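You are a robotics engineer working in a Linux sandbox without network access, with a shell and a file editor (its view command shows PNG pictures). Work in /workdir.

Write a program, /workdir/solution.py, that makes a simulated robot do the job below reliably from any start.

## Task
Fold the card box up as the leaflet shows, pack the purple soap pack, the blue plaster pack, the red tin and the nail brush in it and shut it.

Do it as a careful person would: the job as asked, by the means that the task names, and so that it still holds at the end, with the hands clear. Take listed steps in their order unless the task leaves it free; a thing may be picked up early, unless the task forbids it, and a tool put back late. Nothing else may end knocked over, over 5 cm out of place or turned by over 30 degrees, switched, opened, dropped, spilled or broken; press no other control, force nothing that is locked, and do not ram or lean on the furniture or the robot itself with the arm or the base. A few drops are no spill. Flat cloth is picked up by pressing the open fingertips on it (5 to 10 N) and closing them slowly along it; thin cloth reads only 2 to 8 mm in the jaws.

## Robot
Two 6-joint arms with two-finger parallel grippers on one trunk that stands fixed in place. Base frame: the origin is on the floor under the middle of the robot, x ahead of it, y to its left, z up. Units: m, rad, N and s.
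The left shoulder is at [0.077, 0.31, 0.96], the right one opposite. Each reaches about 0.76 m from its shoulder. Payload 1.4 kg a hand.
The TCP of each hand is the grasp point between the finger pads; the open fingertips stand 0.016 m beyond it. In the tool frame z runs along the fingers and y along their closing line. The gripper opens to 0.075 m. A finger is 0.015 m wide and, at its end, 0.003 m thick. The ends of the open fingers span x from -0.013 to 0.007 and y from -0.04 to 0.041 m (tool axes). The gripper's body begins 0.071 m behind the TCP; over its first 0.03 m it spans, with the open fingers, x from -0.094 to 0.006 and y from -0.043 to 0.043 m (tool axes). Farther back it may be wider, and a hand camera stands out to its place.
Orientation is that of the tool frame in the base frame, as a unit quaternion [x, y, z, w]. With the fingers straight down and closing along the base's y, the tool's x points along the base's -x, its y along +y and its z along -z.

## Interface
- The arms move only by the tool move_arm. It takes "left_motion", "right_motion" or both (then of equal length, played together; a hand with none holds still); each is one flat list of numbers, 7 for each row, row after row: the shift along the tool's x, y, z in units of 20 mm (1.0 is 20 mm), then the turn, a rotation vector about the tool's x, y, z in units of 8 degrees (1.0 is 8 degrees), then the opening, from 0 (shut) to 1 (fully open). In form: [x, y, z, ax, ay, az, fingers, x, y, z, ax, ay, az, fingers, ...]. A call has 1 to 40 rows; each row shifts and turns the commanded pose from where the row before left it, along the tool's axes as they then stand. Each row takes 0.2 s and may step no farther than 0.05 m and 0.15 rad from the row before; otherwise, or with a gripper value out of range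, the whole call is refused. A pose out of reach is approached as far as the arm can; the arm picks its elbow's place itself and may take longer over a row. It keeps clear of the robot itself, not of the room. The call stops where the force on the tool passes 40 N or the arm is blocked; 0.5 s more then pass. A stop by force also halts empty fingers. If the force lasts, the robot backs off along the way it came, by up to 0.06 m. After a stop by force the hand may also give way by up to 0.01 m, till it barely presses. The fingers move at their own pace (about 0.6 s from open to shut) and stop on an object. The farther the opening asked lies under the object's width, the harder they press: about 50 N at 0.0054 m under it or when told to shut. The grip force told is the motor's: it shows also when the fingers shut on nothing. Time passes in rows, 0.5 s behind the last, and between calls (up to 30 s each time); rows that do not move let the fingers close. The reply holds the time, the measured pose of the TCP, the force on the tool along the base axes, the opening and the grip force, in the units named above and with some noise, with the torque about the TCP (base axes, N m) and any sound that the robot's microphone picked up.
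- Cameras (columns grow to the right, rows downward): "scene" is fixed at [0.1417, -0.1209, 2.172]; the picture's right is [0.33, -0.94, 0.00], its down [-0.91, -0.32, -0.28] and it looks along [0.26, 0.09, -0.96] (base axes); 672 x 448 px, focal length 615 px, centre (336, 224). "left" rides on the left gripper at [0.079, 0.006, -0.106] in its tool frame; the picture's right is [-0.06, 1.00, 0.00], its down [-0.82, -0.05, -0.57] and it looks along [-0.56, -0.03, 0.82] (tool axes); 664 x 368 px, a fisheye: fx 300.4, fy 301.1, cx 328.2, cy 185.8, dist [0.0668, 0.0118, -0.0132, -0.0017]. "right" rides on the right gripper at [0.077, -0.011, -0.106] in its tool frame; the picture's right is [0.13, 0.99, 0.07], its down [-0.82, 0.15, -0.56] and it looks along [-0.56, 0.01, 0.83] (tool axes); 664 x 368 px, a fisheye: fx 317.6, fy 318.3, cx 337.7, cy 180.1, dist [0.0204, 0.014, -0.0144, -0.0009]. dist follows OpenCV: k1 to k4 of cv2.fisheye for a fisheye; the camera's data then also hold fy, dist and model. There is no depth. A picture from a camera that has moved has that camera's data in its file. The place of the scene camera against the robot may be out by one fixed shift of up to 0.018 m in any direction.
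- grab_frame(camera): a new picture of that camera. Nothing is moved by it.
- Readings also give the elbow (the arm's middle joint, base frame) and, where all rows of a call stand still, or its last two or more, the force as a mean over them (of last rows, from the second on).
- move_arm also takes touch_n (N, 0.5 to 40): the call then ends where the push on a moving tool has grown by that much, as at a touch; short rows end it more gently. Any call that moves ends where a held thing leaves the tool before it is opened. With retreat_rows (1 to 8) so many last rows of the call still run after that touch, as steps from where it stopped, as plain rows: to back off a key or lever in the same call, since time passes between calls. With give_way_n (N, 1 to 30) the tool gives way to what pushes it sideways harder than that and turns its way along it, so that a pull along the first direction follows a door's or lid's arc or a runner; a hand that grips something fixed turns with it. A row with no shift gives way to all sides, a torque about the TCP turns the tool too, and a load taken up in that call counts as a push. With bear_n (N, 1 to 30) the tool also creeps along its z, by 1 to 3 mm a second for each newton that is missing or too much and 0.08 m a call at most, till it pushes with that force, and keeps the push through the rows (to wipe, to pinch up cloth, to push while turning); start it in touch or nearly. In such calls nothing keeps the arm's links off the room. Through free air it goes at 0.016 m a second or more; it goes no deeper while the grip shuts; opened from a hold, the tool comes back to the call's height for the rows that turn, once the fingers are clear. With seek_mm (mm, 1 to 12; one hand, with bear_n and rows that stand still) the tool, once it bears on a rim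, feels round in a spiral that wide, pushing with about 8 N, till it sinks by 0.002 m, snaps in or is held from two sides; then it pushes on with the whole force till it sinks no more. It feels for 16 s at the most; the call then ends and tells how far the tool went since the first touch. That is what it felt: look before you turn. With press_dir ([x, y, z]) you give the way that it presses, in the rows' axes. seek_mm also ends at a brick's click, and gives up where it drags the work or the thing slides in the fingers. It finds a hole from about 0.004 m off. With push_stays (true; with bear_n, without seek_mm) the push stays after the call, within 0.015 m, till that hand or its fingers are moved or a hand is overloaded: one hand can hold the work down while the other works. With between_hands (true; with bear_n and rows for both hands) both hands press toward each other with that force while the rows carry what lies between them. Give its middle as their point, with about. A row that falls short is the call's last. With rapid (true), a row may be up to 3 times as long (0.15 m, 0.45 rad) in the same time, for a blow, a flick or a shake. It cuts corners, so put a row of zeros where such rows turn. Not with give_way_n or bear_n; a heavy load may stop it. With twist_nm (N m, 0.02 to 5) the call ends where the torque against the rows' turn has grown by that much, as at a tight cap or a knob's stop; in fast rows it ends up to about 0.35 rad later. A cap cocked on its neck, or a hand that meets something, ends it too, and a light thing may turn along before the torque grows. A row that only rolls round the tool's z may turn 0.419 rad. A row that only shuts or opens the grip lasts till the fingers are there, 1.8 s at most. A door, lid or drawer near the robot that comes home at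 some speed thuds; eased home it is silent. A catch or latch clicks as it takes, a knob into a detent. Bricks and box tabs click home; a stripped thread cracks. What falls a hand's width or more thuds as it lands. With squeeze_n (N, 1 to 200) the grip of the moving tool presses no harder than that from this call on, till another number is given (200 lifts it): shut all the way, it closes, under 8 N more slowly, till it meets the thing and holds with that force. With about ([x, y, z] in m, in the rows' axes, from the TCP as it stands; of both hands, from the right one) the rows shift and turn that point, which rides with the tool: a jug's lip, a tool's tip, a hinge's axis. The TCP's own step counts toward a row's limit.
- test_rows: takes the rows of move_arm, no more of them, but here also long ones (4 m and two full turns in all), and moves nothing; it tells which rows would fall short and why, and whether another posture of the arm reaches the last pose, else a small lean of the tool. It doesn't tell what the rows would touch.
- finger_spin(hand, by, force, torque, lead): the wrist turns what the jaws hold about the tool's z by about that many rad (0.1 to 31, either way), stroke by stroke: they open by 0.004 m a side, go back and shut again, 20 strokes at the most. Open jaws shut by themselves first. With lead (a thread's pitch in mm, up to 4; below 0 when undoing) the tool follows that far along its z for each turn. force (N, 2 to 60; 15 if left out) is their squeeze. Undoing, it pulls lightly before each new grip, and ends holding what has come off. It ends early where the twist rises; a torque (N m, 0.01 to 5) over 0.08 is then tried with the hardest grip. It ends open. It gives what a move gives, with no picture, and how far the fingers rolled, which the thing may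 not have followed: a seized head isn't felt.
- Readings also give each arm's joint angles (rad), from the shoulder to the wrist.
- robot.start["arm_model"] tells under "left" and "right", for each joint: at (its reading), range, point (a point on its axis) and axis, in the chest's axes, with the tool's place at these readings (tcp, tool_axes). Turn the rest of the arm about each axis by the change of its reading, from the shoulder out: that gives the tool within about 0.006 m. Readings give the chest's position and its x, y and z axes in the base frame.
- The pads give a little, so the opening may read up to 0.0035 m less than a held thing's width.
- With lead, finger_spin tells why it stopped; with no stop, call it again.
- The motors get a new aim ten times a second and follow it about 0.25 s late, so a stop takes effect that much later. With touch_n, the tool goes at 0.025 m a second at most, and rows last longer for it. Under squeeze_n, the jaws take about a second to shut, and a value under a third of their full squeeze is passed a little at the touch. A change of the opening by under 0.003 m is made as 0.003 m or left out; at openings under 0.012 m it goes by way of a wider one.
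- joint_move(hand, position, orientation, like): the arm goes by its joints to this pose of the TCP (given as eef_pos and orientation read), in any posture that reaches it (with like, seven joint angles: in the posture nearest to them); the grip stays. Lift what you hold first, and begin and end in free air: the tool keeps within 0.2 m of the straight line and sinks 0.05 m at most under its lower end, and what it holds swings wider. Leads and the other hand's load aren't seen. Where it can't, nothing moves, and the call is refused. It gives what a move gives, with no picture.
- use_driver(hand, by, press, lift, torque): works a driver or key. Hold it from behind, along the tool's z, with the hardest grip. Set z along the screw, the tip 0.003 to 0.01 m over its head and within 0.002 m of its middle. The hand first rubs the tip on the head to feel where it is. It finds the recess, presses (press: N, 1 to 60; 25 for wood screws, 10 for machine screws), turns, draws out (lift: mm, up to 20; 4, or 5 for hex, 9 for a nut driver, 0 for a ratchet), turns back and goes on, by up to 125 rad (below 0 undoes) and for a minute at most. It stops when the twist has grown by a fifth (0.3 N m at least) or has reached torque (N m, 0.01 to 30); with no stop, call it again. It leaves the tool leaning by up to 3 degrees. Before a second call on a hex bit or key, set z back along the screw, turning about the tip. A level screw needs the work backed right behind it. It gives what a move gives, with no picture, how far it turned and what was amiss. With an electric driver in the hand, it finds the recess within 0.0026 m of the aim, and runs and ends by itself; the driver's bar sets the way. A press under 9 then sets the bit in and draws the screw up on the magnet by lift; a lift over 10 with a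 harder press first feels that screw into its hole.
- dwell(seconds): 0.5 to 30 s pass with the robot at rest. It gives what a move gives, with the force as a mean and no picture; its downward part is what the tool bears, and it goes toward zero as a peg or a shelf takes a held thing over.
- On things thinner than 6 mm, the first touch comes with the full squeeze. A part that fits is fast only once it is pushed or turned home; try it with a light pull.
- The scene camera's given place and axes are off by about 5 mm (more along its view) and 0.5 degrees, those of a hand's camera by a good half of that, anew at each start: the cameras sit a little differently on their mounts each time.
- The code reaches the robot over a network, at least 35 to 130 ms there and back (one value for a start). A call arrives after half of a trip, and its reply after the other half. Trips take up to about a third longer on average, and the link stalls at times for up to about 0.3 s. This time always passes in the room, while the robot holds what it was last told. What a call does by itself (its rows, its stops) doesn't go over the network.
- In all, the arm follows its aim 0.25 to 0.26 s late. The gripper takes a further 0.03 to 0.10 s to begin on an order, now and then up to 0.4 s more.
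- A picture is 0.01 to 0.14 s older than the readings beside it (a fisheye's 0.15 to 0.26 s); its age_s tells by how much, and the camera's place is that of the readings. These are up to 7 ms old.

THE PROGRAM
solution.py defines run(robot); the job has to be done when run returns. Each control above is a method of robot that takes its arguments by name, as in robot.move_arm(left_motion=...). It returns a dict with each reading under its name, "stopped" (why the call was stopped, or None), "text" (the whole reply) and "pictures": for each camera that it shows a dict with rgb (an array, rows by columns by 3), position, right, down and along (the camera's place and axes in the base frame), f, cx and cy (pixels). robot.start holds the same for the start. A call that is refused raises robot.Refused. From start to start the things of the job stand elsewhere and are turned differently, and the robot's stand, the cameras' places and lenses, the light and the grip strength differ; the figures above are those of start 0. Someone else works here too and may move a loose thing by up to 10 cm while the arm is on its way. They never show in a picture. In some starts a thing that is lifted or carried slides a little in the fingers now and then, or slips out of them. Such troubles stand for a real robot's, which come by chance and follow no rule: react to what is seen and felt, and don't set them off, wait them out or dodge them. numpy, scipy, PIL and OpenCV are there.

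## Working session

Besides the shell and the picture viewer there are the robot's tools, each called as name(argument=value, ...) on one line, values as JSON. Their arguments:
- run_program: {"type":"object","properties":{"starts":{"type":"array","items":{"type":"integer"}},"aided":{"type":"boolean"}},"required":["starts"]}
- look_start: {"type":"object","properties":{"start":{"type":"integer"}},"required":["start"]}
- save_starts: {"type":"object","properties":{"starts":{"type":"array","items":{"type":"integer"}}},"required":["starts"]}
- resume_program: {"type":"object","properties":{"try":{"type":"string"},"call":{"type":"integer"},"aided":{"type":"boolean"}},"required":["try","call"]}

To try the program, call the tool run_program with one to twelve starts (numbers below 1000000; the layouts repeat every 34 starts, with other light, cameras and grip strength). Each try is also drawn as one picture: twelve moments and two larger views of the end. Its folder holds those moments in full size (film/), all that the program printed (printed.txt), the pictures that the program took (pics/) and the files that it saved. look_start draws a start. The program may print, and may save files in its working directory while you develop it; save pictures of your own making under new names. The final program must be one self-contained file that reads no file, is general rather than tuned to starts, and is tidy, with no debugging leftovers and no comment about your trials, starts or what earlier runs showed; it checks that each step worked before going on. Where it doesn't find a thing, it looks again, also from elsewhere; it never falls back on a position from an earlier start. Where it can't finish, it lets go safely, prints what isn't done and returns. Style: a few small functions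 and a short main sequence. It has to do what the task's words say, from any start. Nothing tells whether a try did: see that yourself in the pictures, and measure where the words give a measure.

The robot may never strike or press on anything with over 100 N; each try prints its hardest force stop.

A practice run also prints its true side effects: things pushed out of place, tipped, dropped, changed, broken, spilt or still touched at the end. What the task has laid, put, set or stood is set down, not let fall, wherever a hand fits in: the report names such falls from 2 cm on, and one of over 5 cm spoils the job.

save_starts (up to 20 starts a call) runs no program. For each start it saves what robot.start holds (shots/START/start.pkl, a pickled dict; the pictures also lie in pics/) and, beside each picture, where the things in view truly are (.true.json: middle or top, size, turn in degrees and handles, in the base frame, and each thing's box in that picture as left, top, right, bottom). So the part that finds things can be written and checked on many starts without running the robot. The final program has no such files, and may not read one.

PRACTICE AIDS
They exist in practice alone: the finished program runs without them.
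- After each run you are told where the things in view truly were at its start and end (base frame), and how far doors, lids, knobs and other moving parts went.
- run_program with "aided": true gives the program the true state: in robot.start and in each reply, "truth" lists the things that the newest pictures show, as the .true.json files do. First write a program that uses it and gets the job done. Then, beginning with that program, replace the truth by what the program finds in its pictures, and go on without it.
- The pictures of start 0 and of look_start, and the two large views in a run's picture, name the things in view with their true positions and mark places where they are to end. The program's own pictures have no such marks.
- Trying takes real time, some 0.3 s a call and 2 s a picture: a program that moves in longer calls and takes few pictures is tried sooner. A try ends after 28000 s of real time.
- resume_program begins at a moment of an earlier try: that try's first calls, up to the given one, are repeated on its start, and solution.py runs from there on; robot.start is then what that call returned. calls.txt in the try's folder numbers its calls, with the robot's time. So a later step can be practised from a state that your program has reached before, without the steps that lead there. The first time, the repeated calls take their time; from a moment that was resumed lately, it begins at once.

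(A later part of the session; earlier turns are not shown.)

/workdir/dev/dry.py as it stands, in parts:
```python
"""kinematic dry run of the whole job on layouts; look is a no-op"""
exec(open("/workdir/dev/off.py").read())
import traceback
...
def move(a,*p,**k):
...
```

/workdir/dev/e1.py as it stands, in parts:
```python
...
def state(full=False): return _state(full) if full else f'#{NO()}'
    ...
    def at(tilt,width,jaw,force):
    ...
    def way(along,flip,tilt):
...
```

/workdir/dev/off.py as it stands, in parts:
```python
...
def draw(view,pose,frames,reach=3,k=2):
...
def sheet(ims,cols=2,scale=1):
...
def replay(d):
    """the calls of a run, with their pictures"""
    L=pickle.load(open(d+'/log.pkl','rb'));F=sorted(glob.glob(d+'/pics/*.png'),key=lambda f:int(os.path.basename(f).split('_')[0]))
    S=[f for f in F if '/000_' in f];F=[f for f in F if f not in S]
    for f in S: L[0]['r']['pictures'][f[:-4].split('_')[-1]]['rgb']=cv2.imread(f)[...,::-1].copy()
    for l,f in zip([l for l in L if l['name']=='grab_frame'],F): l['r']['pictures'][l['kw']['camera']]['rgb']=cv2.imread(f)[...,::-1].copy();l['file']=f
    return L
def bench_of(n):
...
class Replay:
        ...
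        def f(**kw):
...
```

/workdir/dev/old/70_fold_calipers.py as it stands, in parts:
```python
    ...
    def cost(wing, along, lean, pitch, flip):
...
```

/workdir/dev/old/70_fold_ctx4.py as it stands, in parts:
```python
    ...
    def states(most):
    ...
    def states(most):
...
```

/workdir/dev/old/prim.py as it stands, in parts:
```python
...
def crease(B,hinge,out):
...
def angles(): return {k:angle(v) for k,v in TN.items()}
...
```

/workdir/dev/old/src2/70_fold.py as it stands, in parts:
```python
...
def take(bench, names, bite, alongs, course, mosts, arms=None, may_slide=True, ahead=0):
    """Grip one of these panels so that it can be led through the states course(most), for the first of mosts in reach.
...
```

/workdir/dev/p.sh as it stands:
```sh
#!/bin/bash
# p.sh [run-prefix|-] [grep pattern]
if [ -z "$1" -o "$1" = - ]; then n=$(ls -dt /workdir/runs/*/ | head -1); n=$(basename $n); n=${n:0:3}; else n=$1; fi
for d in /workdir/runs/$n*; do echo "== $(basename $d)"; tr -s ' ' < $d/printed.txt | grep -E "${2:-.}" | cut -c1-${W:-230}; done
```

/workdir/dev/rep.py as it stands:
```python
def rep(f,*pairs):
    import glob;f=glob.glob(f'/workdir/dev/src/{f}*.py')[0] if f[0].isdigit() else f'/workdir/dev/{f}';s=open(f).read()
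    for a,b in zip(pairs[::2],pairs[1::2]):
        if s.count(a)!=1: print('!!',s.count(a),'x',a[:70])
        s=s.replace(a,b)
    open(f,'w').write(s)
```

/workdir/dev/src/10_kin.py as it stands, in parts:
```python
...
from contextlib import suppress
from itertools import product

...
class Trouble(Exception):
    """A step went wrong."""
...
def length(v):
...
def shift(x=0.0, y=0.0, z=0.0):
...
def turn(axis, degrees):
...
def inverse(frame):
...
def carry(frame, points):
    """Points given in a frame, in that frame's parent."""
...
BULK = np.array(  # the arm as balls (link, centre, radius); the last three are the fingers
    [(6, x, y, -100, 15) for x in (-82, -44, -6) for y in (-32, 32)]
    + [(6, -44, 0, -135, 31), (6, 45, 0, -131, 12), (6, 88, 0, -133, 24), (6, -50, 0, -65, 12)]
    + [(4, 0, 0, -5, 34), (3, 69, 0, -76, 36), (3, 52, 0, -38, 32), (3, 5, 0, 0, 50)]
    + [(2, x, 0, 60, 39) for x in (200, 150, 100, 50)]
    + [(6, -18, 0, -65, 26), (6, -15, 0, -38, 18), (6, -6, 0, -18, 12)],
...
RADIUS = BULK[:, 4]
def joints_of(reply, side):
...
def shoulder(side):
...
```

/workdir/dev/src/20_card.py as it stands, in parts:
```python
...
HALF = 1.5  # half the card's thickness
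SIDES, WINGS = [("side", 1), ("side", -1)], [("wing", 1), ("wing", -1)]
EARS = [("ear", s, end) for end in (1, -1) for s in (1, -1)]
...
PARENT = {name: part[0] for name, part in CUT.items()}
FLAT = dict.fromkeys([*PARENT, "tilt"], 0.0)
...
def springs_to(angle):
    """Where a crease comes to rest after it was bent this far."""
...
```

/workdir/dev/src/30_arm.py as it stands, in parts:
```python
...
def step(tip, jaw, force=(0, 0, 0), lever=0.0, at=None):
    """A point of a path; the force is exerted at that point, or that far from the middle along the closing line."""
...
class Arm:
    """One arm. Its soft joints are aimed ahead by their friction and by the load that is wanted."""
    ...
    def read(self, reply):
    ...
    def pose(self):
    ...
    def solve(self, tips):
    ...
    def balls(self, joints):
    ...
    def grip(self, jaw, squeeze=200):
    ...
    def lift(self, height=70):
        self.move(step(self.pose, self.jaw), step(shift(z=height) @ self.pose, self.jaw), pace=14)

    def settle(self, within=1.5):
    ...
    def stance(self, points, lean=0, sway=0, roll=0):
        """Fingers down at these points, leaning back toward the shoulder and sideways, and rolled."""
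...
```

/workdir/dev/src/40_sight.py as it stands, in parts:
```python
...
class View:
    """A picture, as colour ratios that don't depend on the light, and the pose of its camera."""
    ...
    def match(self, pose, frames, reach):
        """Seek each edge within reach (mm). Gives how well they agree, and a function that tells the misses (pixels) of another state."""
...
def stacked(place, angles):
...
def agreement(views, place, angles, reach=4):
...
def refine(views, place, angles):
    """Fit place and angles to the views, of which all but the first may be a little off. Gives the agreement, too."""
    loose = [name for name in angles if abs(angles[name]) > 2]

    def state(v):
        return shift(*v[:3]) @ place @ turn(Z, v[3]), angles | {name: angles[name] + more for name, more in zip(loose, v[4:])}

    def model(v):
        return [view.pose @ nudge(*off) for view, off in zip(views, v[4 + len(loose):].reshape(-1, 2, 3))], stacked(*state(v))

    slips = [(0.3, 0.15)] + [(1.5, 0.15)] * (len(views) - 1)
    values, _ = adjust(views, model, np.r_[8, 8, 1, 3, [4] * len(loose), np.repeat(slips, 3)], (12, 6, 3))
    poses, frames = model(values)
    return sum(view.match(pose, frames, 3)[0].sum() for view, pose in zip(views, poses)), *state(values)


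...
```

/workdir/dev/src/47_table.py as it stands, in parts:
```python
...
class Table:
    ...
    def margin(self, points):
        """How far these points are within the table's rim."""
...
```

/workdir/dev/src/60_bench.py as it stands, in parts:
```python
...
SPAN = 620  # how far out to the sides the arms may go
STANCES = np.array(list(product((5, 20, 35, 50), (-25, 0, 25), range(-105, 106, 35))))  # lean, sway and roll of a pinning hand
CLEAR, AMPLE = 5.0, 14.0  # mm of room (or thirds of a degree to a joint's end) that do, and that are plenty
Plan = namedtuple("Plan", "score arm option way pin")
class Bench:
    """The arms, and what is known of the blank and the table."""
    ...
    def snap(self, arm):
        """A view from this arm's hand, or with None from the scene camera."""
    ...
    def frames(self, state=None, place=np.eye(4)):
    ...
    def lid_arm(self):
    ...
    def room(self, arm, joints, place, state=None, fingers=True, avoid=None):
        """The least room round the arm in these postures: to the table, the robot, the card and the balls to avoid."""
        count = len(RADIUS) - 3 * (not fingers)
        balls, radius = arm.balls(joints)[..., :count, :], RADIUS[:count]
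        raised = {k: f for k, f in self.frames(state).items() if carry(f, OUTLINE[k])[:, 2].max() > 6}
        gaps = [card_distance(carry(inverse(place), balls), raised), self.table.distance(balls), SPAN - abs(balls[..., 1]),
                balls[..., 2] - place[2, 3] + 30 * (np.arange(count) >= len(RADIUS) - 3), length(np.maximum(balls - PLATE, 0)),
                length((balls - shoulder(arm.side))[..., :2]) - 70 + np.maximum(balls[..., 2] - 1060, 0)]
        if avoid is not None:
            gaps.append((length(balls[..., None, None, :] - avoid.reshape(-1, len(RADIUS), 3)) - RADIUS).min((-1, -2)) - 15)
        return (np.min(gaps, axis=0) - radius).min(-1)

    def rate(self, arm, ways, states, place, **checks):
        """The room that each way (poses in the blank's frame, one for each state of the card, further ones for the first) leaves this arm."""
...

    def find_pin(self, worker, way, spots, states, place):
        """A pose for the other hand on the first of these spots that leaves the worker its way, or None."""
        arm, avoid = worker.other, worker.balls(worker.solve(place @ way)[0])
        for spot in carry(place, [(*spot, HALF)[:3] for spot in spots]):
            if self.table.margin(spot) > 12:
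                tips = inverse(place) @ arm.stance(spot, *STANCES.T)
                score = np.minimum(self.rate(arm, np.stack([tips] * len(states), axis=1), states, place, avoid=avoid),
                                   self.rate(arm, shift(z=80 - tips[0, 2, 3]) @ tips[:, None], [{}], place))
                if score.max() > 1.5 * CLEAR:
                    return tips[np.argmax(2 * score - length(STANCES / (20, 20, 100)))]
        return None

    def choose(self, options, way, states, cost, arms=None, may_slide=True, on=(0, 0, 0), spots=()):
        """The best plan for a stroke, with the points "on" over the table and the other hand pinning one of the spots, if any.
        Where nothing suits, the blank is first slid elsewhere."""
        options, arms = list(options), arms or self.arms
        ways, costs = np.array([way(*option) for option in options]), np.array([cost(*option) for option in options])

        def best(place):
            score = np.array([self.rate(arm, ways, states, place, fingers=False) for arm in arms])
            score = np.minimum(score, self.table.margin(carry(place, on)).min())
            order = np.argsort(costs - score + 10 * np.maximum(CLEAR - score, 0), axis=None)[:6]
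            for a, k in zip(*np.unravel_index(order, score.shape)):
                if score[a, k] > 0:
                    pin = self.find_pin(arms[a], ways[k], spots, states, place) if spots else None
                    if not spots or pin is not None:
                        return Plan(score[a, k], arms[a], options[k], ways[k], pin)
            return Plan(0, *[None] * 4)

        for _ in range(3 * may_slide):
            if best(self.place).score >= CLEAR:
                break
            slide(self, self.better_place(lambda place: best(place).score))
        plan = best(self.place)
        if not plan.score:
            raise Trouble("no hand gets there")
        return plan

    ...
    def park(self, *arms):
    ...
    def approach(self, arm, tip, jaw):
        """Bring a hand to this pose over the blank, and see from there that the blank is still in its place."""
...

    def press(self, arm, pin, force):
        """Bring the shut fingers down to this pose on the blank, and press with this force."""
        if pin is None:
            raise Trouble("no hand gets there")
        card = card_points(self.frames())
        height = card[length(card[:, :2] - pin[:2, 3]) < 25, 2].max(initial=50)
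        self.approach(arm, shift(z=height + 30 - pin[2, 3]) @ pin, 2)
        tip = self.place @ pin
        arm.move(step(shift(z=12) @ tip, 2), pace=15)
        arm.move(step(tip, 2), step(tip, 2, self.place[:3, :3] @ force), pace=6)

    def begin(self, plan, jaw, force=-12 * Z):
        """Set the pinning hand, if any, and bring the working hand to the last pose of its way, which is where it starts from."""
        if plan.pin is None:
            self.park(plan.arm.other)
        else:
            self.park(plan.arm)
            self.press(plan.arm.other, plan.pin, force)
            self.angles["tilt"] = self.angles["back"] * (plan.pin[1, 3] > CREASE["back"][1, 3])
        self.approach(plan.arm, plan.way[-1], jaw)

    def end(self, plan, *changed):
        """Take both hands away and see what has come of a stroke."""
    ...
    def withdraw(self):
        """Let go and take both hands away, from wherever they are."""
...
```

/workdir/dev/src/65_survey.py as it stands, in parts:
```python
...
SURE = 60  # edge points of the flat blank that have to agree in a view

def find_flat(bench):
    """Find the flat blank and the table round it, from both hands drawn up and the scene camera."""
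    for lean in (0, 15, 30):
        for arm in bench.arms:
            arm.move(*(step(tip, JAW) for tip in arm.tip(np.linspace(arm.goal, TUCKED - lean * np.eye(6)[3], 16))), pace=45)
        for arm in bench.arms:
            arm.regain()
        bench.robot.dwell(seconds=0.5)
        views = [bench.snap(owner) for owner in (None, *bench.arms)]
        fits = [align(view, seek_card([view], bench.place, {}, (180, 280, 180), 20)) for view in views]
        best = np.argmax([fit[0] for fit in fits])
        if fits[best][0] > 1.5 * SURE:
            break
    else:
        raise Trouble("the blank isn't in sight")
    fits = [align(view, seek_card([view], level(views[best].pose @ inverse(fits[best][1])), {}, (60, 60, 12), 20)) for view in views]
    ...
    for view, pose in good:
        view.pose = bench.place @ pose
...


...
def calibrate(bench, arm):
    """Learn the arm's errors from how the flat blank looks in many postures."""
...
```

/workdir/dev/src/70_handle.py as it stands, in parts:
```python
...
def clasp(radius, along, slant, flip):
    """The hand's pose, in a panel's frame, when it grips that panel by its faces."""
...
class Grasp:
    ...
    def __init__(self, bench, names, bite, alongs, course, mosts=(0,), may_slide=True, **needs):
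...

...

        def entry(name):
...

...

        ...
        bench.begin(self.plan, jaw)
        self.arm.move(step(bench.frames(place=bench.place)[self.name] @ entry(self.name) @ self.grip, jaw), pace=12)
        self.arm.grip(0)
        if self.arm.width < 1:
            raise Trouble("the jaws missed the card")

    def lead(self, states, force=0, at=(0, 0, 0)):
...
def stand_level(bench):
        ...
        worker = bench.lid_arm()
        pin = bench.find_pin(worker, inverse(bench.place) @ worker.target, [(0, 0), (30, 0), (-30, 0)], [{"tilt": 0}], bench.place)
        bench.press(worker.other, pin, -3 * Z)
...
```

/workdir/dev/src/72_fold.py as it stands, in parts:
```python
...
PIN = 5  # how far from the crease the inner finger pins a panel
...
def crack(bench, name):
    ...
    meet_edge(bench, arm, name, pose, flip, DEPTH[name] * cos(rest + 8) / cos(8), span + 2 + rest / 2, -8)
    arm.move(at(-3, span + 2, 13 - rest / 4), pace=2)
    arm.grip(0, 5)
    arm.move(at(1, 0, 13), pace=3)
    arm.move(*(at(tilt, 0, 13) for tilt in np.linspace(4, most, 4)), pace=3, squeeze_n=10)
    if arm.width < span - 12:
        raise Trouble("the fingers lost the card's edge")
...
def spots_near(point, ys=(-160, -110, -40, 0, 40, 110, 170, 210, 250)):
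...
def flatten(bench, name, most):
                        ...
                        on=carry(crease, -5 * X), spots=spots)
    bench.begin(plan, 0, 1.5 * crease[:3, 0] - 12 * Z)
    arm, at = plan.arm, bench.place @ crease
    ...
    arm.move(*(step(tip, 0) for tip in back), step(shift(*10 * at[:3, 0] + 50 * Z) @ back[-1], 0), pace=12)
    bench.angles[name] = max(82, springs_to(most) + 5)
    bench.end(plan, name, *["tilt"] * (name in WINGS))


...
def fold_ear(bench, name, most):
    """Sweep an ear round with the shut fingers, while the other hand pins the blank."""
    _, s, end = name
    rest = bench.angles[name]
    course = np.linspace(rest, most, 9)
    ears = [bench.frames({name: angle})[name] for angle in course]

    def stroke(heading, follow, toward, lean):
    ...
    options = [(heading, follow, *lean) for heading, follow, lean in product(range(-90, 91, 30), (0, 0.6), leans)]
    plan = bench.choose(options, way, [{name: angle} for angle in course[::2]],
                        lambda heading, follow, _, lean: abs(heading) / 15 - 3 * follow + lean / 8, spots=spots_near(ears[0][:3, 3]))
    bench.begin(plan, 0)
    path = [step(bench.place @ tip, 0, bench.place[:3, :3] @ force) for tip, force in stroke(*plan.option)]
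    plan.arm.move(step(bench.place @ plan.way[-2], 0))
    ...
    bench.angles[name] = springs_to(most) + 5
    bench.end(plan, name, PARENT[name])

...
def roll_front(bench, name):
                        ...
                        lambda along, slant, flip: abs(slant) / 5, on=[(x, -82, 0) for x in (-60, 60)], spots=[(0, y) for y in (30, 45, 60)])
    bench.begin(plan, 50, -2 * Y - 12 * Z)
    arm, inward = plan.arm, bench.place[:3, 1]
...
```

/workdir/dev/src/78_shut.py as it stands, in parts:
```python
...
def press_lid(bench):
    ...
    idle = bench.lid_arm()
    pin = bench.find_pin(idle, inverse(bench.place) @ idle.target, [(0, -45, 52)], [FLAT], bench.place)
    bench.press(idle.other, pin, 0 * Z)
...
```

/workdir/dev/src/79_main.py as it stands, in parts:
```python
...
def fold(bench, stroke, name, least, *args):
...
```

```bash
cd /workdir/dev; cat > /tmp/t.py <<'E'
exec(open("/workdir/dev/off.py").read())
L=replay('/workdir/runs/074_start70');a=Arm(Replay(L,47),'left');print(a.joints,joints_of(L[45]['r'],'left'));print(np.c_[a.balls(a.joints),RADIUS,BULK[:,0]].round().astype(int).tolist());print(a.pose[:3])
E
python3 /tmp/t.py; python3 mont.py 2 1 $(ls ../runs/074_start70/film/*.png | tail -3)
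```

```text
[-91.7  46.2 -26.9 -17.6  47.4 -66.7] [-75.   22.9  -8.3 -34.3  21.  102.8]
[[75, -143, 954, 15, 6], [91, -203, 971, 15, 6], [99, -129, 980, 15, 6], [115, -189, 997, 15, 6], [124, -116, 1006, 15, 6], [139, -176, 1023, 15, 6], [81, -159, 1012, 31, 6], [141, -128, 1071, 12, 6], [166, -112, 1102, 24, 6], [129, -161, 961, 12, 6], [50, -159, 1041, 34, 4], [45, -228, 1040, 36, 3], [45, -212, 1079, 32, 3], [46, -166, 1118, 50, 3], [48, -119, 1133, 39, 2], [49, -72, 1150, 39, 2], [51, -25, 1166, 39, 2], [52, 22, 1183, 39, 2], [149, -150, 983, 26, 6], [171, -149, 966, 18, 6], [192, -146, 959, 12, 6]]
[[   0.6    0.2    0.7  208.6]
 [   0.4   -0.9   -0.  -143.7]
 [   0.7    0.3   -0.7  951.1]]
```

View /workdir/v/m.png

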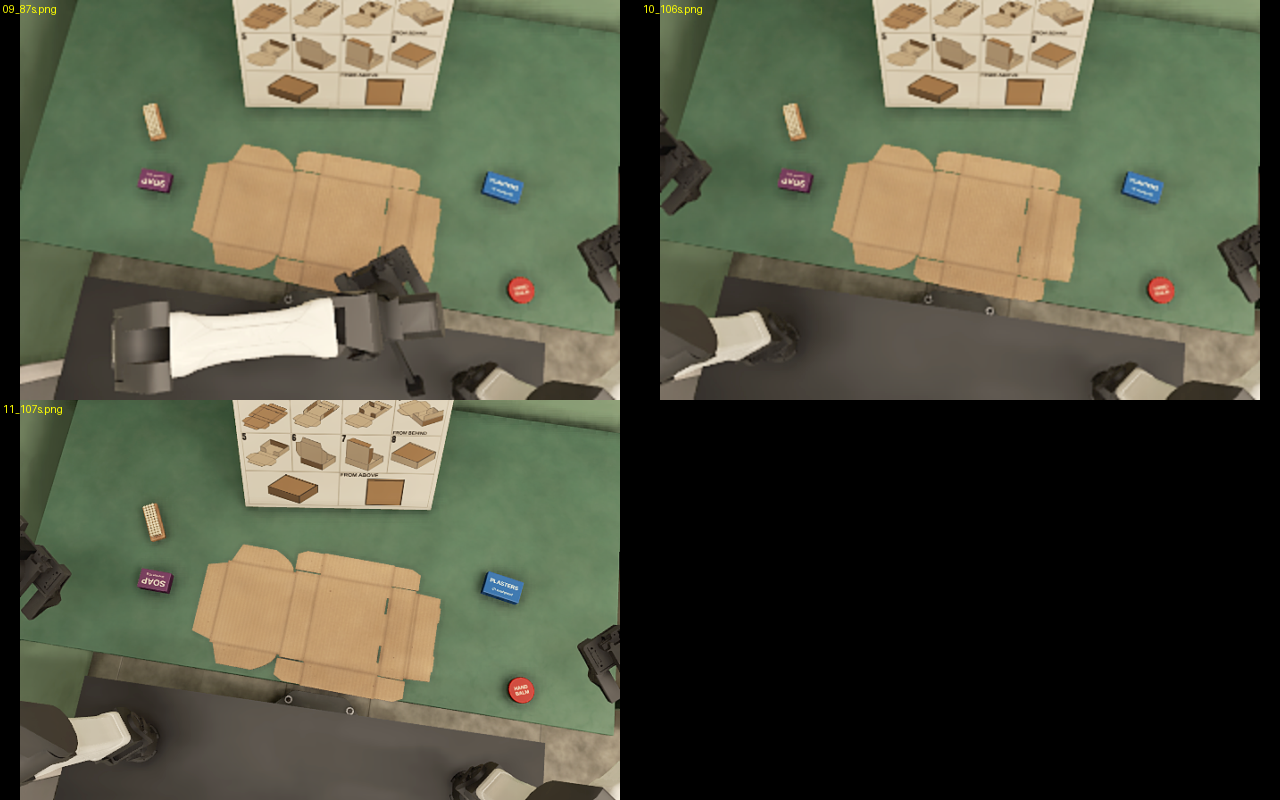

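```bash
cd /workdir/dev
cat > /tmp/ed.py <<'E'
from rep import rep
rep('72','PIN = 5','PIN = 3','''    arm.move(at(-3, span + 2, 13 - rest / 4), pace=2)
    arm.grip(0, 5)
    arm.move(at(1, 0, 13), pace=3)
    arm.move(*(at(tilt, 0, 13) for tilt in np.linspace(4, most, 4)), pace=3, squeeze_n=10)
''','''    arm.move(at(-3, span + 2, 20 - rest / 3), pace=2)
    arm.grip(0, 9)
    arm.move(*(at(tilt, 0, 20 - tilt / 8) for tilt in np.linspace(0, most, 5)), pace=3)
''','''    """Sweep an ear round with the shut fingers, while the other hand pins the blank."""''','''    """Sweep an ear round with the shut fingers, while the other hand holds its wall."""''',
'''    rest = bench.angles[name]
    course = np.linspace(rest, most, 9)
    ears = [bench.frames({name: angle})[name] for angle in course]
''','''    rest, wall = bench.angles[name], PARENT[name]
    course = np.linspace(rest, most, 9)
    ears = [bench.frames({name: angle, wall: 86})[name] for angle in course]
''','''    plan = bench.choose(options, way, [{name: angle} for angle in course[::2]],
                        lambda heading, follow, _, lean: abs(heading) / 15 - 3 * follow + lean / 8, spots=spots_near(ears[0][:3, 3]))
    bench.begin(plan, 0)
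''','''    holds = [[bench.frames({wall: 86})[wall] @ clasp(30, -s * end * along, slant, flip) for slant in sorted(range(-60, 61, 10), key=abs)
              for flip in (1, -1) if slant * flip < 50] for along in (30, 55)]
    plan = bench.choose(options, way, [{name: angle} for angle in course[::2]],
                        lambda heading, follow, _, lean: abs(heading) / 15 - 3 * follow + lean / 8, spots=holds)
    bench.begin(plan, 0, bench.clamp)
''','''    bench.end(plan, name, PARENT[name])''','''    bench.end(plan, name, wall)''',
'''    bench.begin(plan, 0, 1.5 * crease[:3, 0] - 12 * Z)''','''    bench.begin(plan, 0, partial(bench.press, force=1.5 * crease[:3, 0] - 12 * Z))''',
'''    bench.begin(plan, 50, -2 * Y - 12 * Z)''','''    bench.begin(plan, 50, partial(bench.press, force=-2 * Y - 12 * Z))''',
'''    bench.angles[name] = max(82, springs_to(most) + 5)
''','''    bench.angles[name] = max(82, springs_to(most) + 5)
    bench.angles |= {ear: -12 for ear in EARS if PARENT[ear] == name and most > 140}
''')
rep('10','from itertools','from functools import partial\nfrom itertools')
s=open('src/60_bench.py').read()
a,b=s.index('    def find_pin('),s.index('        for _ in range(3 * may_slide)')
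s=s[:a]+'''    def find_pin(self, arm, spots, states, place, avoid=None):
        """The room and the pose for a hand that holds the blank at one of these spots: points to press on, or lists of poses; the first are best."""
        best = 0, None
        for spot in spots:
            if np.ndim(spot) == 1:
                spot = inverse(place) @ arm.stance(carry(place, (*spot, HALF)[:3]), *STANCES.T)
            tips = np.array(spot)[:, None]
            if self.table.margin((place @ spot[0])[:3, 3]) > 12:
                score = np.minimum(self.rate(arm, np.repeat(tips, len(states), 1), states, place, avoid=avoid),
                                   self.rate(arm, shift(z=80 - spot[0][2, 3]) @ tips, [{}], place))
                k = np.argmax(score - np.linspace(0, 2, len(score)))
                if score[k] > best[0] + 1:
                    best = score[k], spot[k]
                if best[0] > AMPLE - 2:
                    break
        return best

    def choose(self, options, way, states, cost, arms=None, may_slide=True, on=(0, 0, 0), spots=()):
        """The best plan for a stroke, with the points "on" over the table and the other hand holding one of the spots, if any.
        Where nothing suits, the blank is first slid elsewhere."""
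        options, arms = list(options), arms or self.arms
        ways, costs = np.array([way(*option) for option in options]), np.array([cost(*option) for option in options])

        def best(place):
            score = np.array([self.rate(arm, ways, states, place, fingers=False) for arm in arms])
            score = np.minimum(score, min(self.table.margin(carry(place, on)).min(), self.table.margin(place[:3, 3]) - 30 * may_slide))
            order = np.argsort(costs - score + 10 * np.maximum(CLEAR - score, 0), axis=None)[:6 if spots else 1]
            plan = Plan(0, *[None] * 4)
            for a, k in zip(*np.unravel_index(order, score.shape)):
                arm, room, pin = arms[a], score[a, k], None
                if spots and room > plan.score + 2:
                    room, pin = self.find_pin(arm.other, spots, states, place, arm.balls(arm.solve(place @ ways[k])[0]))
                if min(room, score[a, k]) > plan.score + 2:
                    plan = Plan(min(room, score[a, k]), arm, options[k], ways[k], pin)
            return plan

'''+s[b:]
open('src/60_bench.py','w').write(s)
rep('60','''        for _ in range(3 * may_slide):
            if best(self.place).score >= CLEAR:
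''','''        for _ in range(2 * may_slide):
            if best(self.place).score >= CLEAR:
''','''STANCES = np.array(list(product((5, 20, 35, 50), (-25, 0, 25), range(-105, 106, 35))))  # lean, sway and roll of a pinning hand''',
'''STANCES = np.array(sorted(product((5, 20, 35, 50, 60), (-40, -20, 0, 20, 40), range(-105, 106, 35)),  # lean, sway and roll of a pinning hand
                          key=lambda stance: length(np.divide(stance, (20, 20, 100)))))''',
'''np.maximum(balls[..., 2] - 1060, 0)]''','''np.maximum(balls[..., 2] - 1060, 0),
                length((balls - shoulder(arm.other.side))[..., :2]) - 130]''',
'''    def press(self, arm, pin, force):''','''    def press(self, arm, pin, force=-12 * Z):''',
'''    def begin(self, plan, jaw, force=-12 * Z):
        """Set the pinning hand''','''    def take(self, arm, tip, jaw):
        arm.move(step(tip, jaw), pace=12)
        arm.grip(0)
        if arm.width < 1:
            raise Trouble("the jaws missed the card")

    def clamp(self, arm, pin):
        self.approach(arm, shift(z=80 - pin[2, 3]) @ pin, 40)
        self.take(arm, self.place @ pin, 40)

    def begin(self, plan, jaw, hold=None):
        """Set the holding hand''','''            self.press(plan.arm.other, plan.pin, force)''','''            (hold or self.press)(plan.arm.other, plan.pin)''')
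rep('30','''        self.move(step(self.pose, self.jaw), step(shift(z=height) @ self.pose, self.jaw), pace=14)
''','''        jaw = self.jaw or 30
        self.move(step(self.pose, jaw), step(shift(z=height) @ self.pose, jaw), pace=10)
''')
rep('70','''        self.arm.move(step(bench.frames(place=bench.place)[self.name] @ entry(self.name) @ self.grip, jaw), pace=12)
        self.arm.grip(0)
        if self.arm.width < 1:
            raise Trouble("the jaws missed the card")
''','''        bench.take(self.arm, bench.frames(place=bench.place)[self.name] @ entry(self.name) @ self.grip, jaw)
''','''bench.find_pin(worker, inverse(bench.place) @ worker.target, [(0, 0), (30, 0), (-30, 0)], [{"tilt": 0}], bench.place)''','''bench.find_pin(worker.other, [(0, 0), (30, 0), (-30, 0)], [{"tilt": 0}], bench.place)[1]''')
rep('78','''bench.find_pin(idle, inverse(bench.place) @ idle.target, [(0, -45, 52)], [FLAT], bench.place)''','''bench.find_pin(idle.other, [(0, -45, 52)], [FLAT], bench.place)[1]''')
rep('40','if abs(angles[name]) > 2]','if max(abs(angles[name]), angles.get(PARENT.get(name), 0) - 10) > 2]')
rep('65','''        find_flat(bench)
        bench.park()
        if all(calibrate(bench, arm) for arm in bench.arms):
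            views = [bench.snap(arm) for arm in bench.arms]
            if all(agreement([view], bench.place, {}) > SURE for view in views):
                return
''','''        find_flat(bench)
        with suppress(Trouble, bench.robot.Refused):
            bench.park()
            if all(calibrate(bench, arm) for arm in bench.arms) and all(agreement([bench.snap(arm)], bench.place, {}) > SURE for arm in bench.arms):
                return
        bench.withdraw()
''')
E
PYTHONPATH=. python3 /tmp/ed.py; export OMP_NUM_THREADS=1; V=1 python3 dry.py 16 | head -14 & V=1 python3 dry.py 5 | head -16; wait
```

```text
16 73s robot 407s calls 86 looks 19 (soap 515,444) [crack s+>400,-120/2] 
 crack s+ l (0, 0, 1, -8) 14  
 crack s+ r (0, 0, -1, -8) 14  
 crack s+ r (-40, 1, 62) 14  
 bend s+ r (('side', 1), 0, 0, 1) 14  [tip_o s->460,-60/2] 
 tip_o s- r (('side', 1), -40, 10, 1) 14  
 tip_o s- r (('side', 1), -20, 10, -1) 14 [-116.6   55.     1.5] 
 flatt s- r (25, -60, 40, 0) 12 [50.   0.   1.5] 
 flatt s+ r (-25, -80, 40, 0) 14 [-50.   40.    1.5] FAIL fold_ e++ ['fold_ear', 'ch', 'choose', 'better_place'] no place on the table suits
5 85s robot 436s calls 99 looks 20 [crack s->380,60/178] (soap 382,-450) (plas 280,444) 
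 crack s- r (0, 0, -1, -8) 14  
 crack s- l (0, -15, 1, -8) 14  
 crack s- l (40, -1, 62) 14  
 bend s- l (('side', -1), 0, -10, -1) 14  [tip_o s+>460,60/178] 
 tip_o s+ l (('side', -1), 40, -10, -1) 14  
 tip_o s+ l (('side', -1), 20, -10, 1) 14 [116.6  55.    1.5] 
 flatt s+ l (-25, 60, 40, 0) 12 [-50.    0.    1.5] 
 flatt s- l (25, 80, 40, 0) 14 [50.  40.   1.5] FAIL fold_ e++ ['fold_ear', 'ch', 'choose', 'better_place'] no place on the table suits
```

```bash
cd /workdir/dev; cat > study.py <<'E'
exec(open("/workdir/dev/off.py").read())
class Got(Exception): pass
def capture(b,f,*a):
    def ch(b,*a,**k): raise Got(a,k)
    old,Bench.choose=Bench.choose,ch
    try: f(b,*a)
    except Got as g: return g.args
    finally: Bench.choose=old
E
cat > /tmp/t.py <<'E'
exec(open("/workdir/dev/study.py").read())
b=bench_of(2);b.table.leaflet=shift(1500,0,740);b.angles|=dict.fromkeys(SIDES,85)
for ear in EARS:
  (options,way,states,cost),k=capture(b,fold_ear,ear,150);ways=np.array([way(*o) for o in options])
  for p in ((420,-60,10),(380,-60,0),(420,-60,-15),(420,0,0),(420,-60,30)):
    place=shift(p[0],p[1],b.place[2,3])@turn(Z,p[2]);out=[]
    for arm in b.arms:
        sc=b.rate(arm,ways,states,place,fingers=False);ok=np.where(sc>5)[0];res=[]
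        for i in ok[::max(1,len(ok)//40)]:
            r,pin=b.find_pin(arm.other,k['spots'],states[:1],place,arm.balls(arm.solve(place@ways[i])[0]))
            if r>5: res.append(options[i])
        out.append((arm.side[0],len(ok),round(b.find_pin(arm.other,k['spots'],states[:1],place)[0]),len(res),res[:2]))
    print(ear[1:],p,out)
E
python3 /tmp/t.py
```

```text
(1, 1) (420, -60, 10) [('l', 33, 0, 0, []), ('r', 13, 0, 0, [])]
(1, 1) (380, -60, 0) [('l', 35, 0, 0, []), ('r', 30, 0, 0, [])]
(1, 1) (420, -60, -15) [('l', 17, 0, 0, []), ('r', 14, 0, 0, [])]
(1, 1) (420, 0, 0) [('l', 35, 0, 0, []), ('r', 2, 0, 0, [])]
(1, 1) (420, -60, 30) [('l', 36, 0, 0, []), ('r', 20, 0, 0, [])]
(-1, 1) (420, -60, 10) [('l', 23, 0, 0, []), ('r', 68, 0, 0, [])]
(-1, 1) (380, -60, 0) [('l', 19, 0, 0, []), ('r', 39, 0, 0, [])]
(-1, 1) (420, -60, -15) [('l', 71, 0, 0, []), ('r', 97, 0, 0, [])]
(-1, 1) (420, 0, 0) [('l', 46, 0, 0, []), ('r', 50, 0, 0, [])]
(-1, 1) (420, -60, 30) [('l', 9, 0, 0, []), ('r', 39, 0, 0, [])]
(1, -1) (420, -60, 10) [('l', 0, 0, 0, []), ('r', 41, 0, 0, [])]
(1, -1) (380, -60, 0) [('l', 0, 0, 0, []), ('r', 64, 0, 0, [])]
(1, -1) (420, -60, -15) [('l', 0, 0, 0, []), ('r', 52, 0, 0, [])]
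(1, -1) (420, 0, 0) [('l', 2, 0, 0, []), ('r', 35, 0, 0, [])]
(1, -1) (420, -60, 30) [('l', 0, 0, 0, []), ('r', 22, 0, 0, [])]
(-1, -1) (420, -60, 10) [('l', 23, 0, 0, []), ('r', 89, 0, 0, [])]
(-1, -1) (380, -60, 0) [('l', 8, 0, 0, []), ('r', 37, 0, 0, [])]
(-1, -1) (420, -60, -15) [('l', 22, 0, 0, []), ('r', 37, 0, 0, [])]
(-1, -1) (420, 0, 0) [('l', 50, 0, 0, []), ('r', 46, 0, 0, [])]
(-1, -1) (420, -60, 30) [('l', 16, 0, 0, []), ('r', 124, 0, 0, [])]
```

```bash
cd /workdir/dev; cat > /tmp/ed.py <<'E'
from rep import rep
rep('60','''            if np.ndim(spot) == 1:
''','''            if fingers := np.ndim(spot) == 1:
''','states, place, avoid=avoid),','states, place, fingers=fingers, avoid=avoid),')
E
PYTHONPATH=. python3 /tmp/ed.py; python3 /tmp/t.py | cut -c1-190
```

```text
(1, 1) (420, -60, 10) [('l', 33, 14, 32, [(-90, 0, 90, 15), (-90, 0, 90, 30)]), ('r', 13, 1, 0, [])]
(1, 1) (380, -60, 0) [('l', 35, 14, 32, [(-90, 0, 90, 15), (-90, 0, 90, 30)]), ('r', 30, 1, 0, [])]
(1, 1) (420, -60, -15) [('l', 17, 14, 15, [(-90, 0, 135, 30), (-90, 0, 180, 30)]), ('r', 14, 0, 0, [])]
(1, 1) (420, 0, 0) [('l', 35, 14, 33, [(-90, 0, 135, 15), (-90, 0, 135, 30)]), ('r', 2, 2, 0, [])]
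(1, 1) (420, -60, 30) [('l', 36, 0, 0, []), ('r', 20, 14, 0, [])]
(-1, 1) (420, -60, 10) [('l', 23, 14, 20, [(-90, 0, 0, 15), (-90, 0, 45, 30)]), ('r', 68, 14, 0, [])]
(-1, 1) (380, -60, 0) [('l', 19, 14, 17, [(-90, 0, 0, 30), (-90, 0, 45, 30)]), ('r', 39, 14, 0, [])]
(-1, 1) (420, -60, -15) [('l', 71, 14, 55, [(-90, 0, 0, 0), (-90, 0, 0, 15)]), ('r', 97, 14, 0, [])]
(-1, 1) (420, 0, 0) [('l', 46, 14, 36, [(-90, 0, 0, 15), (-90, 0, 45, 15)]), ('r', 50, 14, 0, [])]
(-1, 1) (420, -60, 30) [('l', 9, 14, 7, [(-90, 0, 0, 15), (-90, 0, 0, 30)]), ('r', 39, 14, 0, [])]
(1, -1) (420, -60, 10) [('l', 0, 10, 0, []), ('r', 41, 14, 35, [(0, 0, 180, 30), (0, 0, 225, 15)])]
(1, -1) (380, -60, 0) [('l', 0, 14, 0, []), ('r', 64, 14, 57, [(0, 0, 180, 30), (0, 0, 225, 15)])]
(1, -1) (420, -60, -15) [('l', 0, 14, 0, []), ('r', 52, 0, 0, [])]
(1, -1) (420, 0, 0) [('l', 2, 2, 0, []), ('r', 35, 14, 33, [(0, 0, 225, 15), (0, 0, 225, 30)])]
(1, -1) (420, -60, 30) [('l', 0, 0, 0, []), ('r', 22, 14, 16, [(-30, 0, 180, 30), (-30, 0, 225, 30)])]
(-1, -1) (420, -60, 10) [('l', 23, 14, 0, []), ('r', 89, 14, 33, [(0, 0, 0, 30), (0, 0, 225, 30)])]
(-1, -1) (380, -60, 0) [('l', 8, 14, 0, []), ('r', 37, 14, 33, [(0, 0, 0, 30), (0, 0, 270, 15)])]
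(-1, -1) (420, -60, -15) [('l', 22, 14, 0, []), ('r', 37, 14, 27, [(30, 0, 0, 30), (30, 0, 225, 15)])]
(-1, -1) (420, 0, 0) [('l', 50, 14, 0, []), ('r', 46, 14, 36, [(0, 0, 0, 30), (0, 0, 315, 30)])]
(-1, -1) (420, -60, 30) [('l', 16, 14, 0, []), ('r', 124, 14, 30, [(-30, 0, 0, 0), (-30, 0, 225, 15)])]
```

```bash
cd /workdir/dev; cat > /tmp/ed.py <<'E'
from rep import rep
rep('72','''+ lean / 8, spots=holds)''','''+ lean / 8,
                        [bench.lid_arm() if end > 0 else bench.lid_arm().other], spots=holds)''')
rep('79','fold(bench, fold_ear, ear, 77, 150)','fold(bench, fold_ear, ear, 77, 150)')
E
PYTHONPATH=. python3 /tmp/ed.py; export OMP_NUM_THREADS=1; python3 dry.py 16 & python3 dry.py 5; wait; python3 b.py 074_start84 317
```

```text
5 55s [crack s->380,60/178] (soap) (plas) [tip_o s+>460,60/178] [fold_ e+->420,60/178] [tip_o back>400,60/-174] [twist w->420,60/170] [twist flap>420,60/-166]
16 65s (soap) [crack s+>400,-120/2] [tip_o s->460,-60/2] [fold_ e-->420,-60/2] [tip_o back>400,-60/2] [twist flap>420,-60/-14]
074_start84 317
```

resume_program(try="074_start84", call=317, aided=true)

```text
start 84: the program ran to its end; ended at 1032 s after 143 calls; force stops 0; side effects: none; picture: runs/077_start84/film.png
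truly, at the start (base frame, m): card box middle [0.412, -0.129, 0.742], turned 1.0 degrees; purple soap pack middle [0.484, 0.269, 0.752], turned 66.0 degrees; card box inside top [0.412, -0.127, 0.744], turned 1.0 degrees; blue plaster pack middle [0.373, -0.433, 0.75], turned -16.0 degrees; red tin middle [0.596, 0.329, 0.75], turned -70.0 degrees; nail brush middle [0.553, -0.408, 0.752], turned 9.0 degrees; card box wall top middle [0.414, -0.265, 0.742], turned to -0.0 degrees (shut 90.0, open 0.0); card box inner wall middle [0.414, -0.294, 0.742], turned to -0.0 degrees (shut 90.0, open 0.0); card box front wall middle [0.413, -0.236, 0.742], turned to -0.0 degrees (shut 90.0, open 0.0); card box left front ear middle [0.291, -0.238, 0.742], turned to -0.0 degrees (shut 90.0, open 0.0); card box left side middle [0.29, -0.131, 0.742], turned to 0.0 degrees (shut 90.0, open 0.0); card box right front ear middle [0.535, -0.235, 0.742], turned to -0.0 degrees (shut 90.0, open 0.0); card box right side middle [0.534, -0.128, 0.742], turned to 0.0 degrees (shut 90.0, open 0.0); card box back wall middle [0.411, -0.022, 0.742], turned to -0.0 degrees (shut 90.0, open 0.0); card box left back ear middle [0.289, -0.024, 0.742], turned to 0.0 degrees (shut 90.0, open 0.0); card box lid flap middle [0.408, 0.178, 0.742], turned to 0.0 degrees (shut 90.0, open 0.0)
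truly, at the end (base frame, m): card box middle [0.43, -0.052, 0.743], turned 1.0 degrees; purple soap pack middle [0.509, 0.445, 0.752], turned 1.0 degrees; card box inside top [0.43, -0.05, 0.744], turned 1.0 degrees; blue plaster pack middle [0.373, -0.433, 0.75], turned -16.0 degrees; red tin middle [0.596, 0.329, 0.75], turned -70.0 degrees; nail brush middle [0.553, -0.408, 0.752], turned 9.0 degrees; card box lid flap middle [0.427, 0.255, 0.743], turned to 0.1 degrees (shut 90.0, open 0.0); card box left lid wing middle [0.322, 0.16, 0.756], turned to 43.8 degrees (shut 90.0, open 0.0); card box inner wall middle [0.432, -0.216, 0.743], turned to 0.0 degrees (shut 90.0, open 0.0); card box left front ear middle [0.326, -0.159, 0.767], turned to -13.3 degrees (shut 90.0, open 0.0); card box wall top middle [0.431, -0.188, 0.742], turned to -0.0 degrees (shut 90.0, open 0.0); card box lid middle [0.428, 0.158, 0.742], turned to 0.0 degrees (shut 90.0, open 0.0); card box front wall middle [0.431, -0.159, 0.743], turned to -0.0 degrees (shut 90.0, open 0.0)
truly, parts that move: card box wall top turns from 90 (shut) to 0 (open) degrees: -0 at the start, -0 to -0 on the way, -0 at the end; card box inner wall turns from 90 (shut) to 0 (open) degrees: -0 at the start, -0 to -0 on the way, 0 at the end; card box front wall turns from 90 (shut) to 0 (open) degrees: -0 at the start, -0 to 0.9 on the way, -0 at the end; card box left front ear turns from 90 (shut) to 0 (open) degrees: -0 at the start, -27.9 to 0.8 on the way, -13.3 at the end; card box left side turns from 90 (shut) to 0 (open) degrees: 0 at the start, 0 to 146.7 on the way, 85.9 at the end; card box right front ear turns from 90 (shut) to 0 (open) degrees: -0 at the start, -1.8 to 1.2 on the way, -1.1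 at the end; card box right side turns from 90 (shut) to 0 (open) degrees: 0 at the start, 0 to 135.8 on the way, 80.9 at the end; card box back wall turns from 90 (shut) to 0 (open) degrees: -0 at the start, -0.1 to 2.6 on the way, 0 at the end
```

```bash
cd /workdir; W=150 dev/p.sh - 'STAGE|END|CRASH|^[a-zT]|BAD|>>'
```

```text
== 077_start84
STAGE 6 fold_ear e++ 150 t694 #317 box=438,-58/12 s+=83 e++=1 e+-=-1 s-=88 w-=44 e-+=-14 e--=-13
STAGE 7 fold_ear e-+ 150 t783 #354 box=430,-52/3 s+=81 e++=95 e+-=-1 s-=88 w-=44 e-+=-13 e--=-13
STAGE 8 fold_ear e+- 150 t850 #377 box=433,-54/2 s+=81 e++=95 e+-=-1 s-=86 w-=44 e-+=96 e--=-13
 look #383 moved -1,0/0 z743.1 BAD err 0,1/0.5 e--=-1(-13) 1s
 look #390 moved 35,3/57 z743.5 BAD err 34,4/59.0 e++=95(111) 1s
fold ('ear', 1, -1): the box has moved
 look #401 moved -7,6/0 z754.2 ti~0 fr~111 ri~-11 ba~2 s+~81 e++~93 e+-~-1 s-~84 w-~43 e-+~95 e--~96 BAD err 29,0/58.4 fr=111(-0) ri=-11(-0) e--=96(-1
STAGE 8 fold_ear e+- 150 t904 #401 box=430,-52/1 s+=81 e++=95 e+-=-1 s-=86 w-=44 e-+=96 e--=-13
 look #406 moved 0,2/0 z754.7 BAD err 27,2/58.7 1s
fold ('ear', 1, -1): the jaws missed the card
 look #415 moved 0,0/-0 z758.1 ti~0 fr~-1 ri~-6 in~7 s+~82 e++~93 e+-~-1 s-~84 w-~83 e-+~95 e--~-13 BAD err 28,1/58.2 ri=-6(-0) in=7(0) w-=83(44) 5s
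STAGE 8 fold_ear e+- 150 t938 #415 box=430,-52/1 s+=81 e++=95 e+-=-1 s-=86 w-=44 e-+=96 e--=-13
 look #420 moved 0,1/0 z758.3 BAD err 27,2/58.6 ri=-5(-0) in=7(0) 1s
fold ('ear', 1, -1): the jaws missed the card
 look #430 moved 0,-1/0 z758.8 ti~0 fr~-1 ri~-6 in~7 s+~82 e++~94 e+-~-1 s-~84 w-~83 e-+~95 e--~-13 BAD err 28,1/58.3 ri=-6(-0) in=7(0) w-=83(44) 4s
STAGE 8 fold_ear e+- 150 t968 #430 box=430,-52/1 s+=81 e++=95 e+-=-1 s-=86 w-=44 e-+=96 e--=-13
 look #435 moved 0,1/0 z759.0 BAD err 27,2/58.6 ri=-6(-0) in=8(0) 1s
fold ('ear', 1, -1): the jaws missed the card
 look #444 moved 1,-2/-0 z759.0 ti~0 fr~-1 ri~-7 in~8 s+~82 e++~93 e+-~-1 s-~84 w-~43 e-+~95 e--~-13 BAD err 29,1/58.3 ri=-7(-0) in=8(0) 3s
STAGE 8 fold_ear e+- 150 t996 #444 box=430,-52/1 s+=81 e++=95 e+-=-1 s-=86 w-=44 e-+=96 e--=-13
 look #449 moved 0,1/0 z759.2 BAD err 28,2/58.6 ri=-6(-0) in=8(0) 1s
fold ('ear', 1, -1): the jaws missed the card
 look #458 moved 6,-6/-0 z761.9 ti~0 fr~-1 ri~1 s+~82 w+~37 e++~94 e+-~-2 s-~84 w-~43 e-+~81 e--~107 BAD err 36,4/58.2 w+=37(0) e-+=81(96) e--=107(-13
STAGE 8 fold_ear e+- 150 t1023 #458 box=430,-52/1 s+=81 e++=95 e+-=-1 s-=86 w-=44 e-+=96 e--=-13
The box is not folded, packed or shut: could not fold ('ear', 1, -1)
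END t1032 #460 box=430,-52/1 s+=81 e++=95 e+-=-1 s-=86 w-=44 e-+=96 e--=-13
```

```bash
cd /workdir/dev; cat >> off.py <<'E'
def looks(d):
    d=glob.glob(f'/workdir/runs/{d}*')[0] if d[0]!='/' else d;L=replay(d);out=pickle.load(open(d+'/state.pkl','rb'))[1];S=pickle.loads(next(iter(pickle.load(open(d+'/state.pkl','rb'))[0].values()))) if out else 0
    for l in out:
        l['pics']=[x['r']['pictures'][x['kw']['camera']] for x in L[l['call']-2:l['call']+1]];l['run']=d.split('/')[-1];l['z']=S['table']['edge'][2,3]+HALF
    return out
def views_of(l):
    V=[View(p) for p in l['pics']]
    for v,p in zip(V,l['poses']): v.pose=p
    return V
E
cat > show.py <<'E'
"""show.py run no [0|1|t]: a look's views with the expected / fitted / true model"""
exec(open("/workdir/dev/off.py").read())
l=[l for l in looks(sys.argv[1]) if l['no']==int(sys.argv[2])][0];V=views_of(l);m=(sys.argv[3:]+['1'])[0]
F=stacked(l['tp'],l['a1']|l['T']) if m=='t' else stacked(l['p'+m],l['a'+m])
sheet([draw(v,v.pose,F) for v in V],2,.55);print([round(v.match(v.pose,F,3)[0].sum()) for v in V])
E
python3 show.py 077 390 0
```

```text
[0, 2, 12]
```

View /workdir/v/m.png

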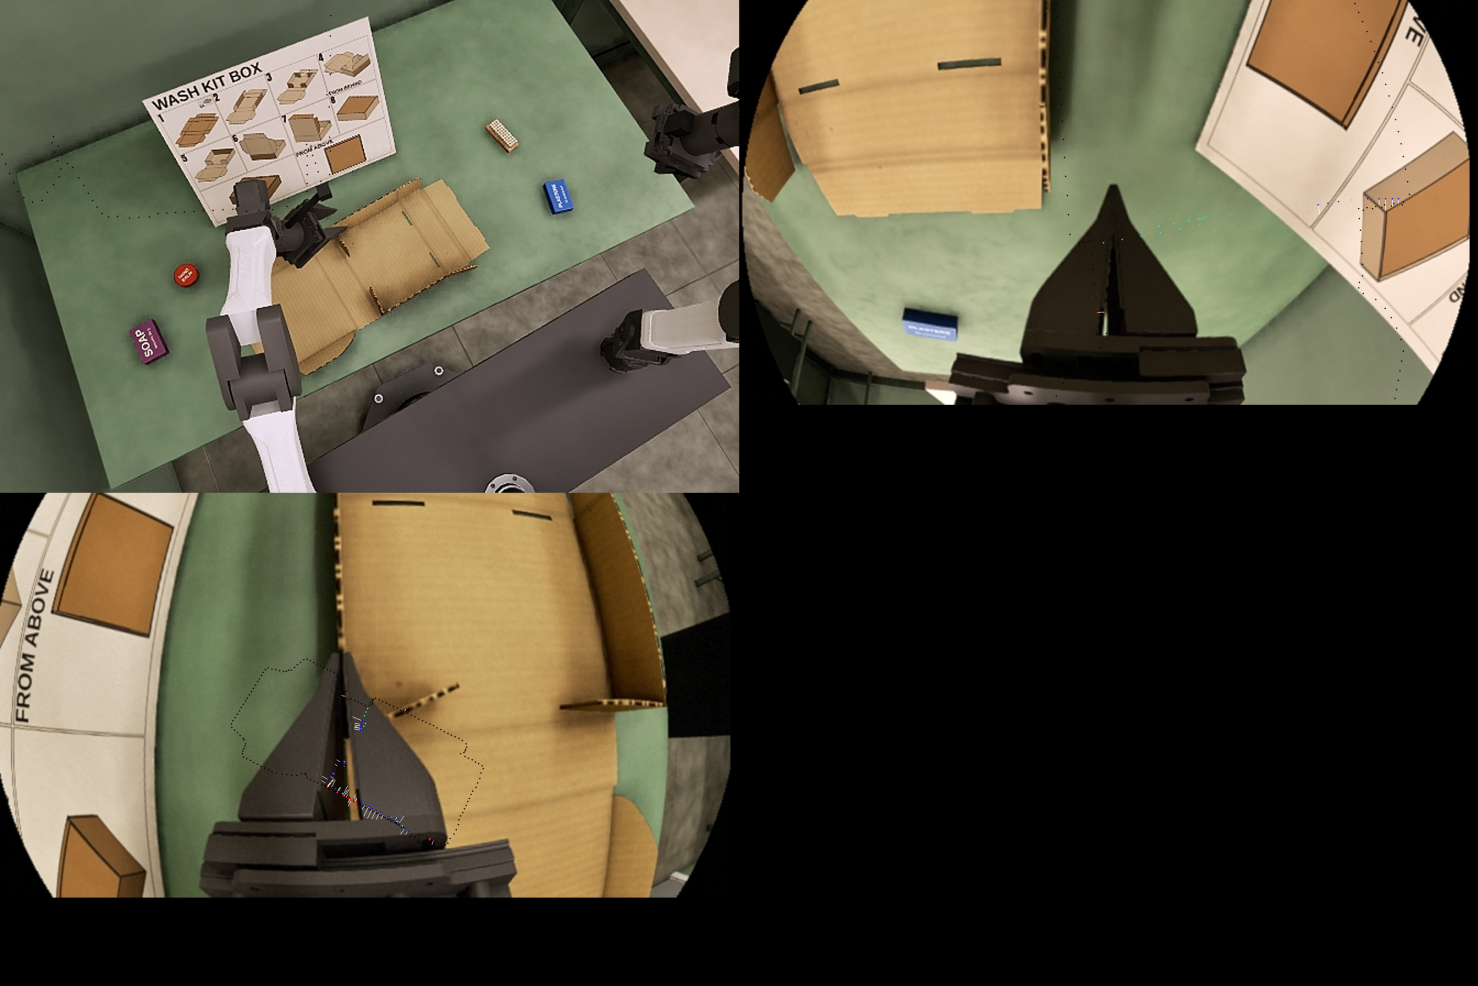

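```bash
cd /workdir/dev; ls ../runs/077*/pics | head -4 | xargs; cat > /tmp/ed.py <<'E'
from rep import rep
rep('off.py',"    for l,f in zip([l for l in L if l['name']=='grab_frame'],F):","    for l,f in zip([l for l in L if l['name']=='grab_frame'][::-1],F[::-1]):","    for f in S: L[0]","    for f in S*('scene' in L[0]['r']['pictures'] and 'left' in L[0]['r']['pictures']): L[0]")
rep('show.py',"2,.55)","2,.5)")
E
PYTHONPATH=. python3 /tmp/ed.py; python3 show.py 077 390 1; python3 show.py 077 390 0
```

```text
364_scene.json 364_scene.png 367_right.json 367_right.png
[4, 2, 149]
[13, 5, 10]
```

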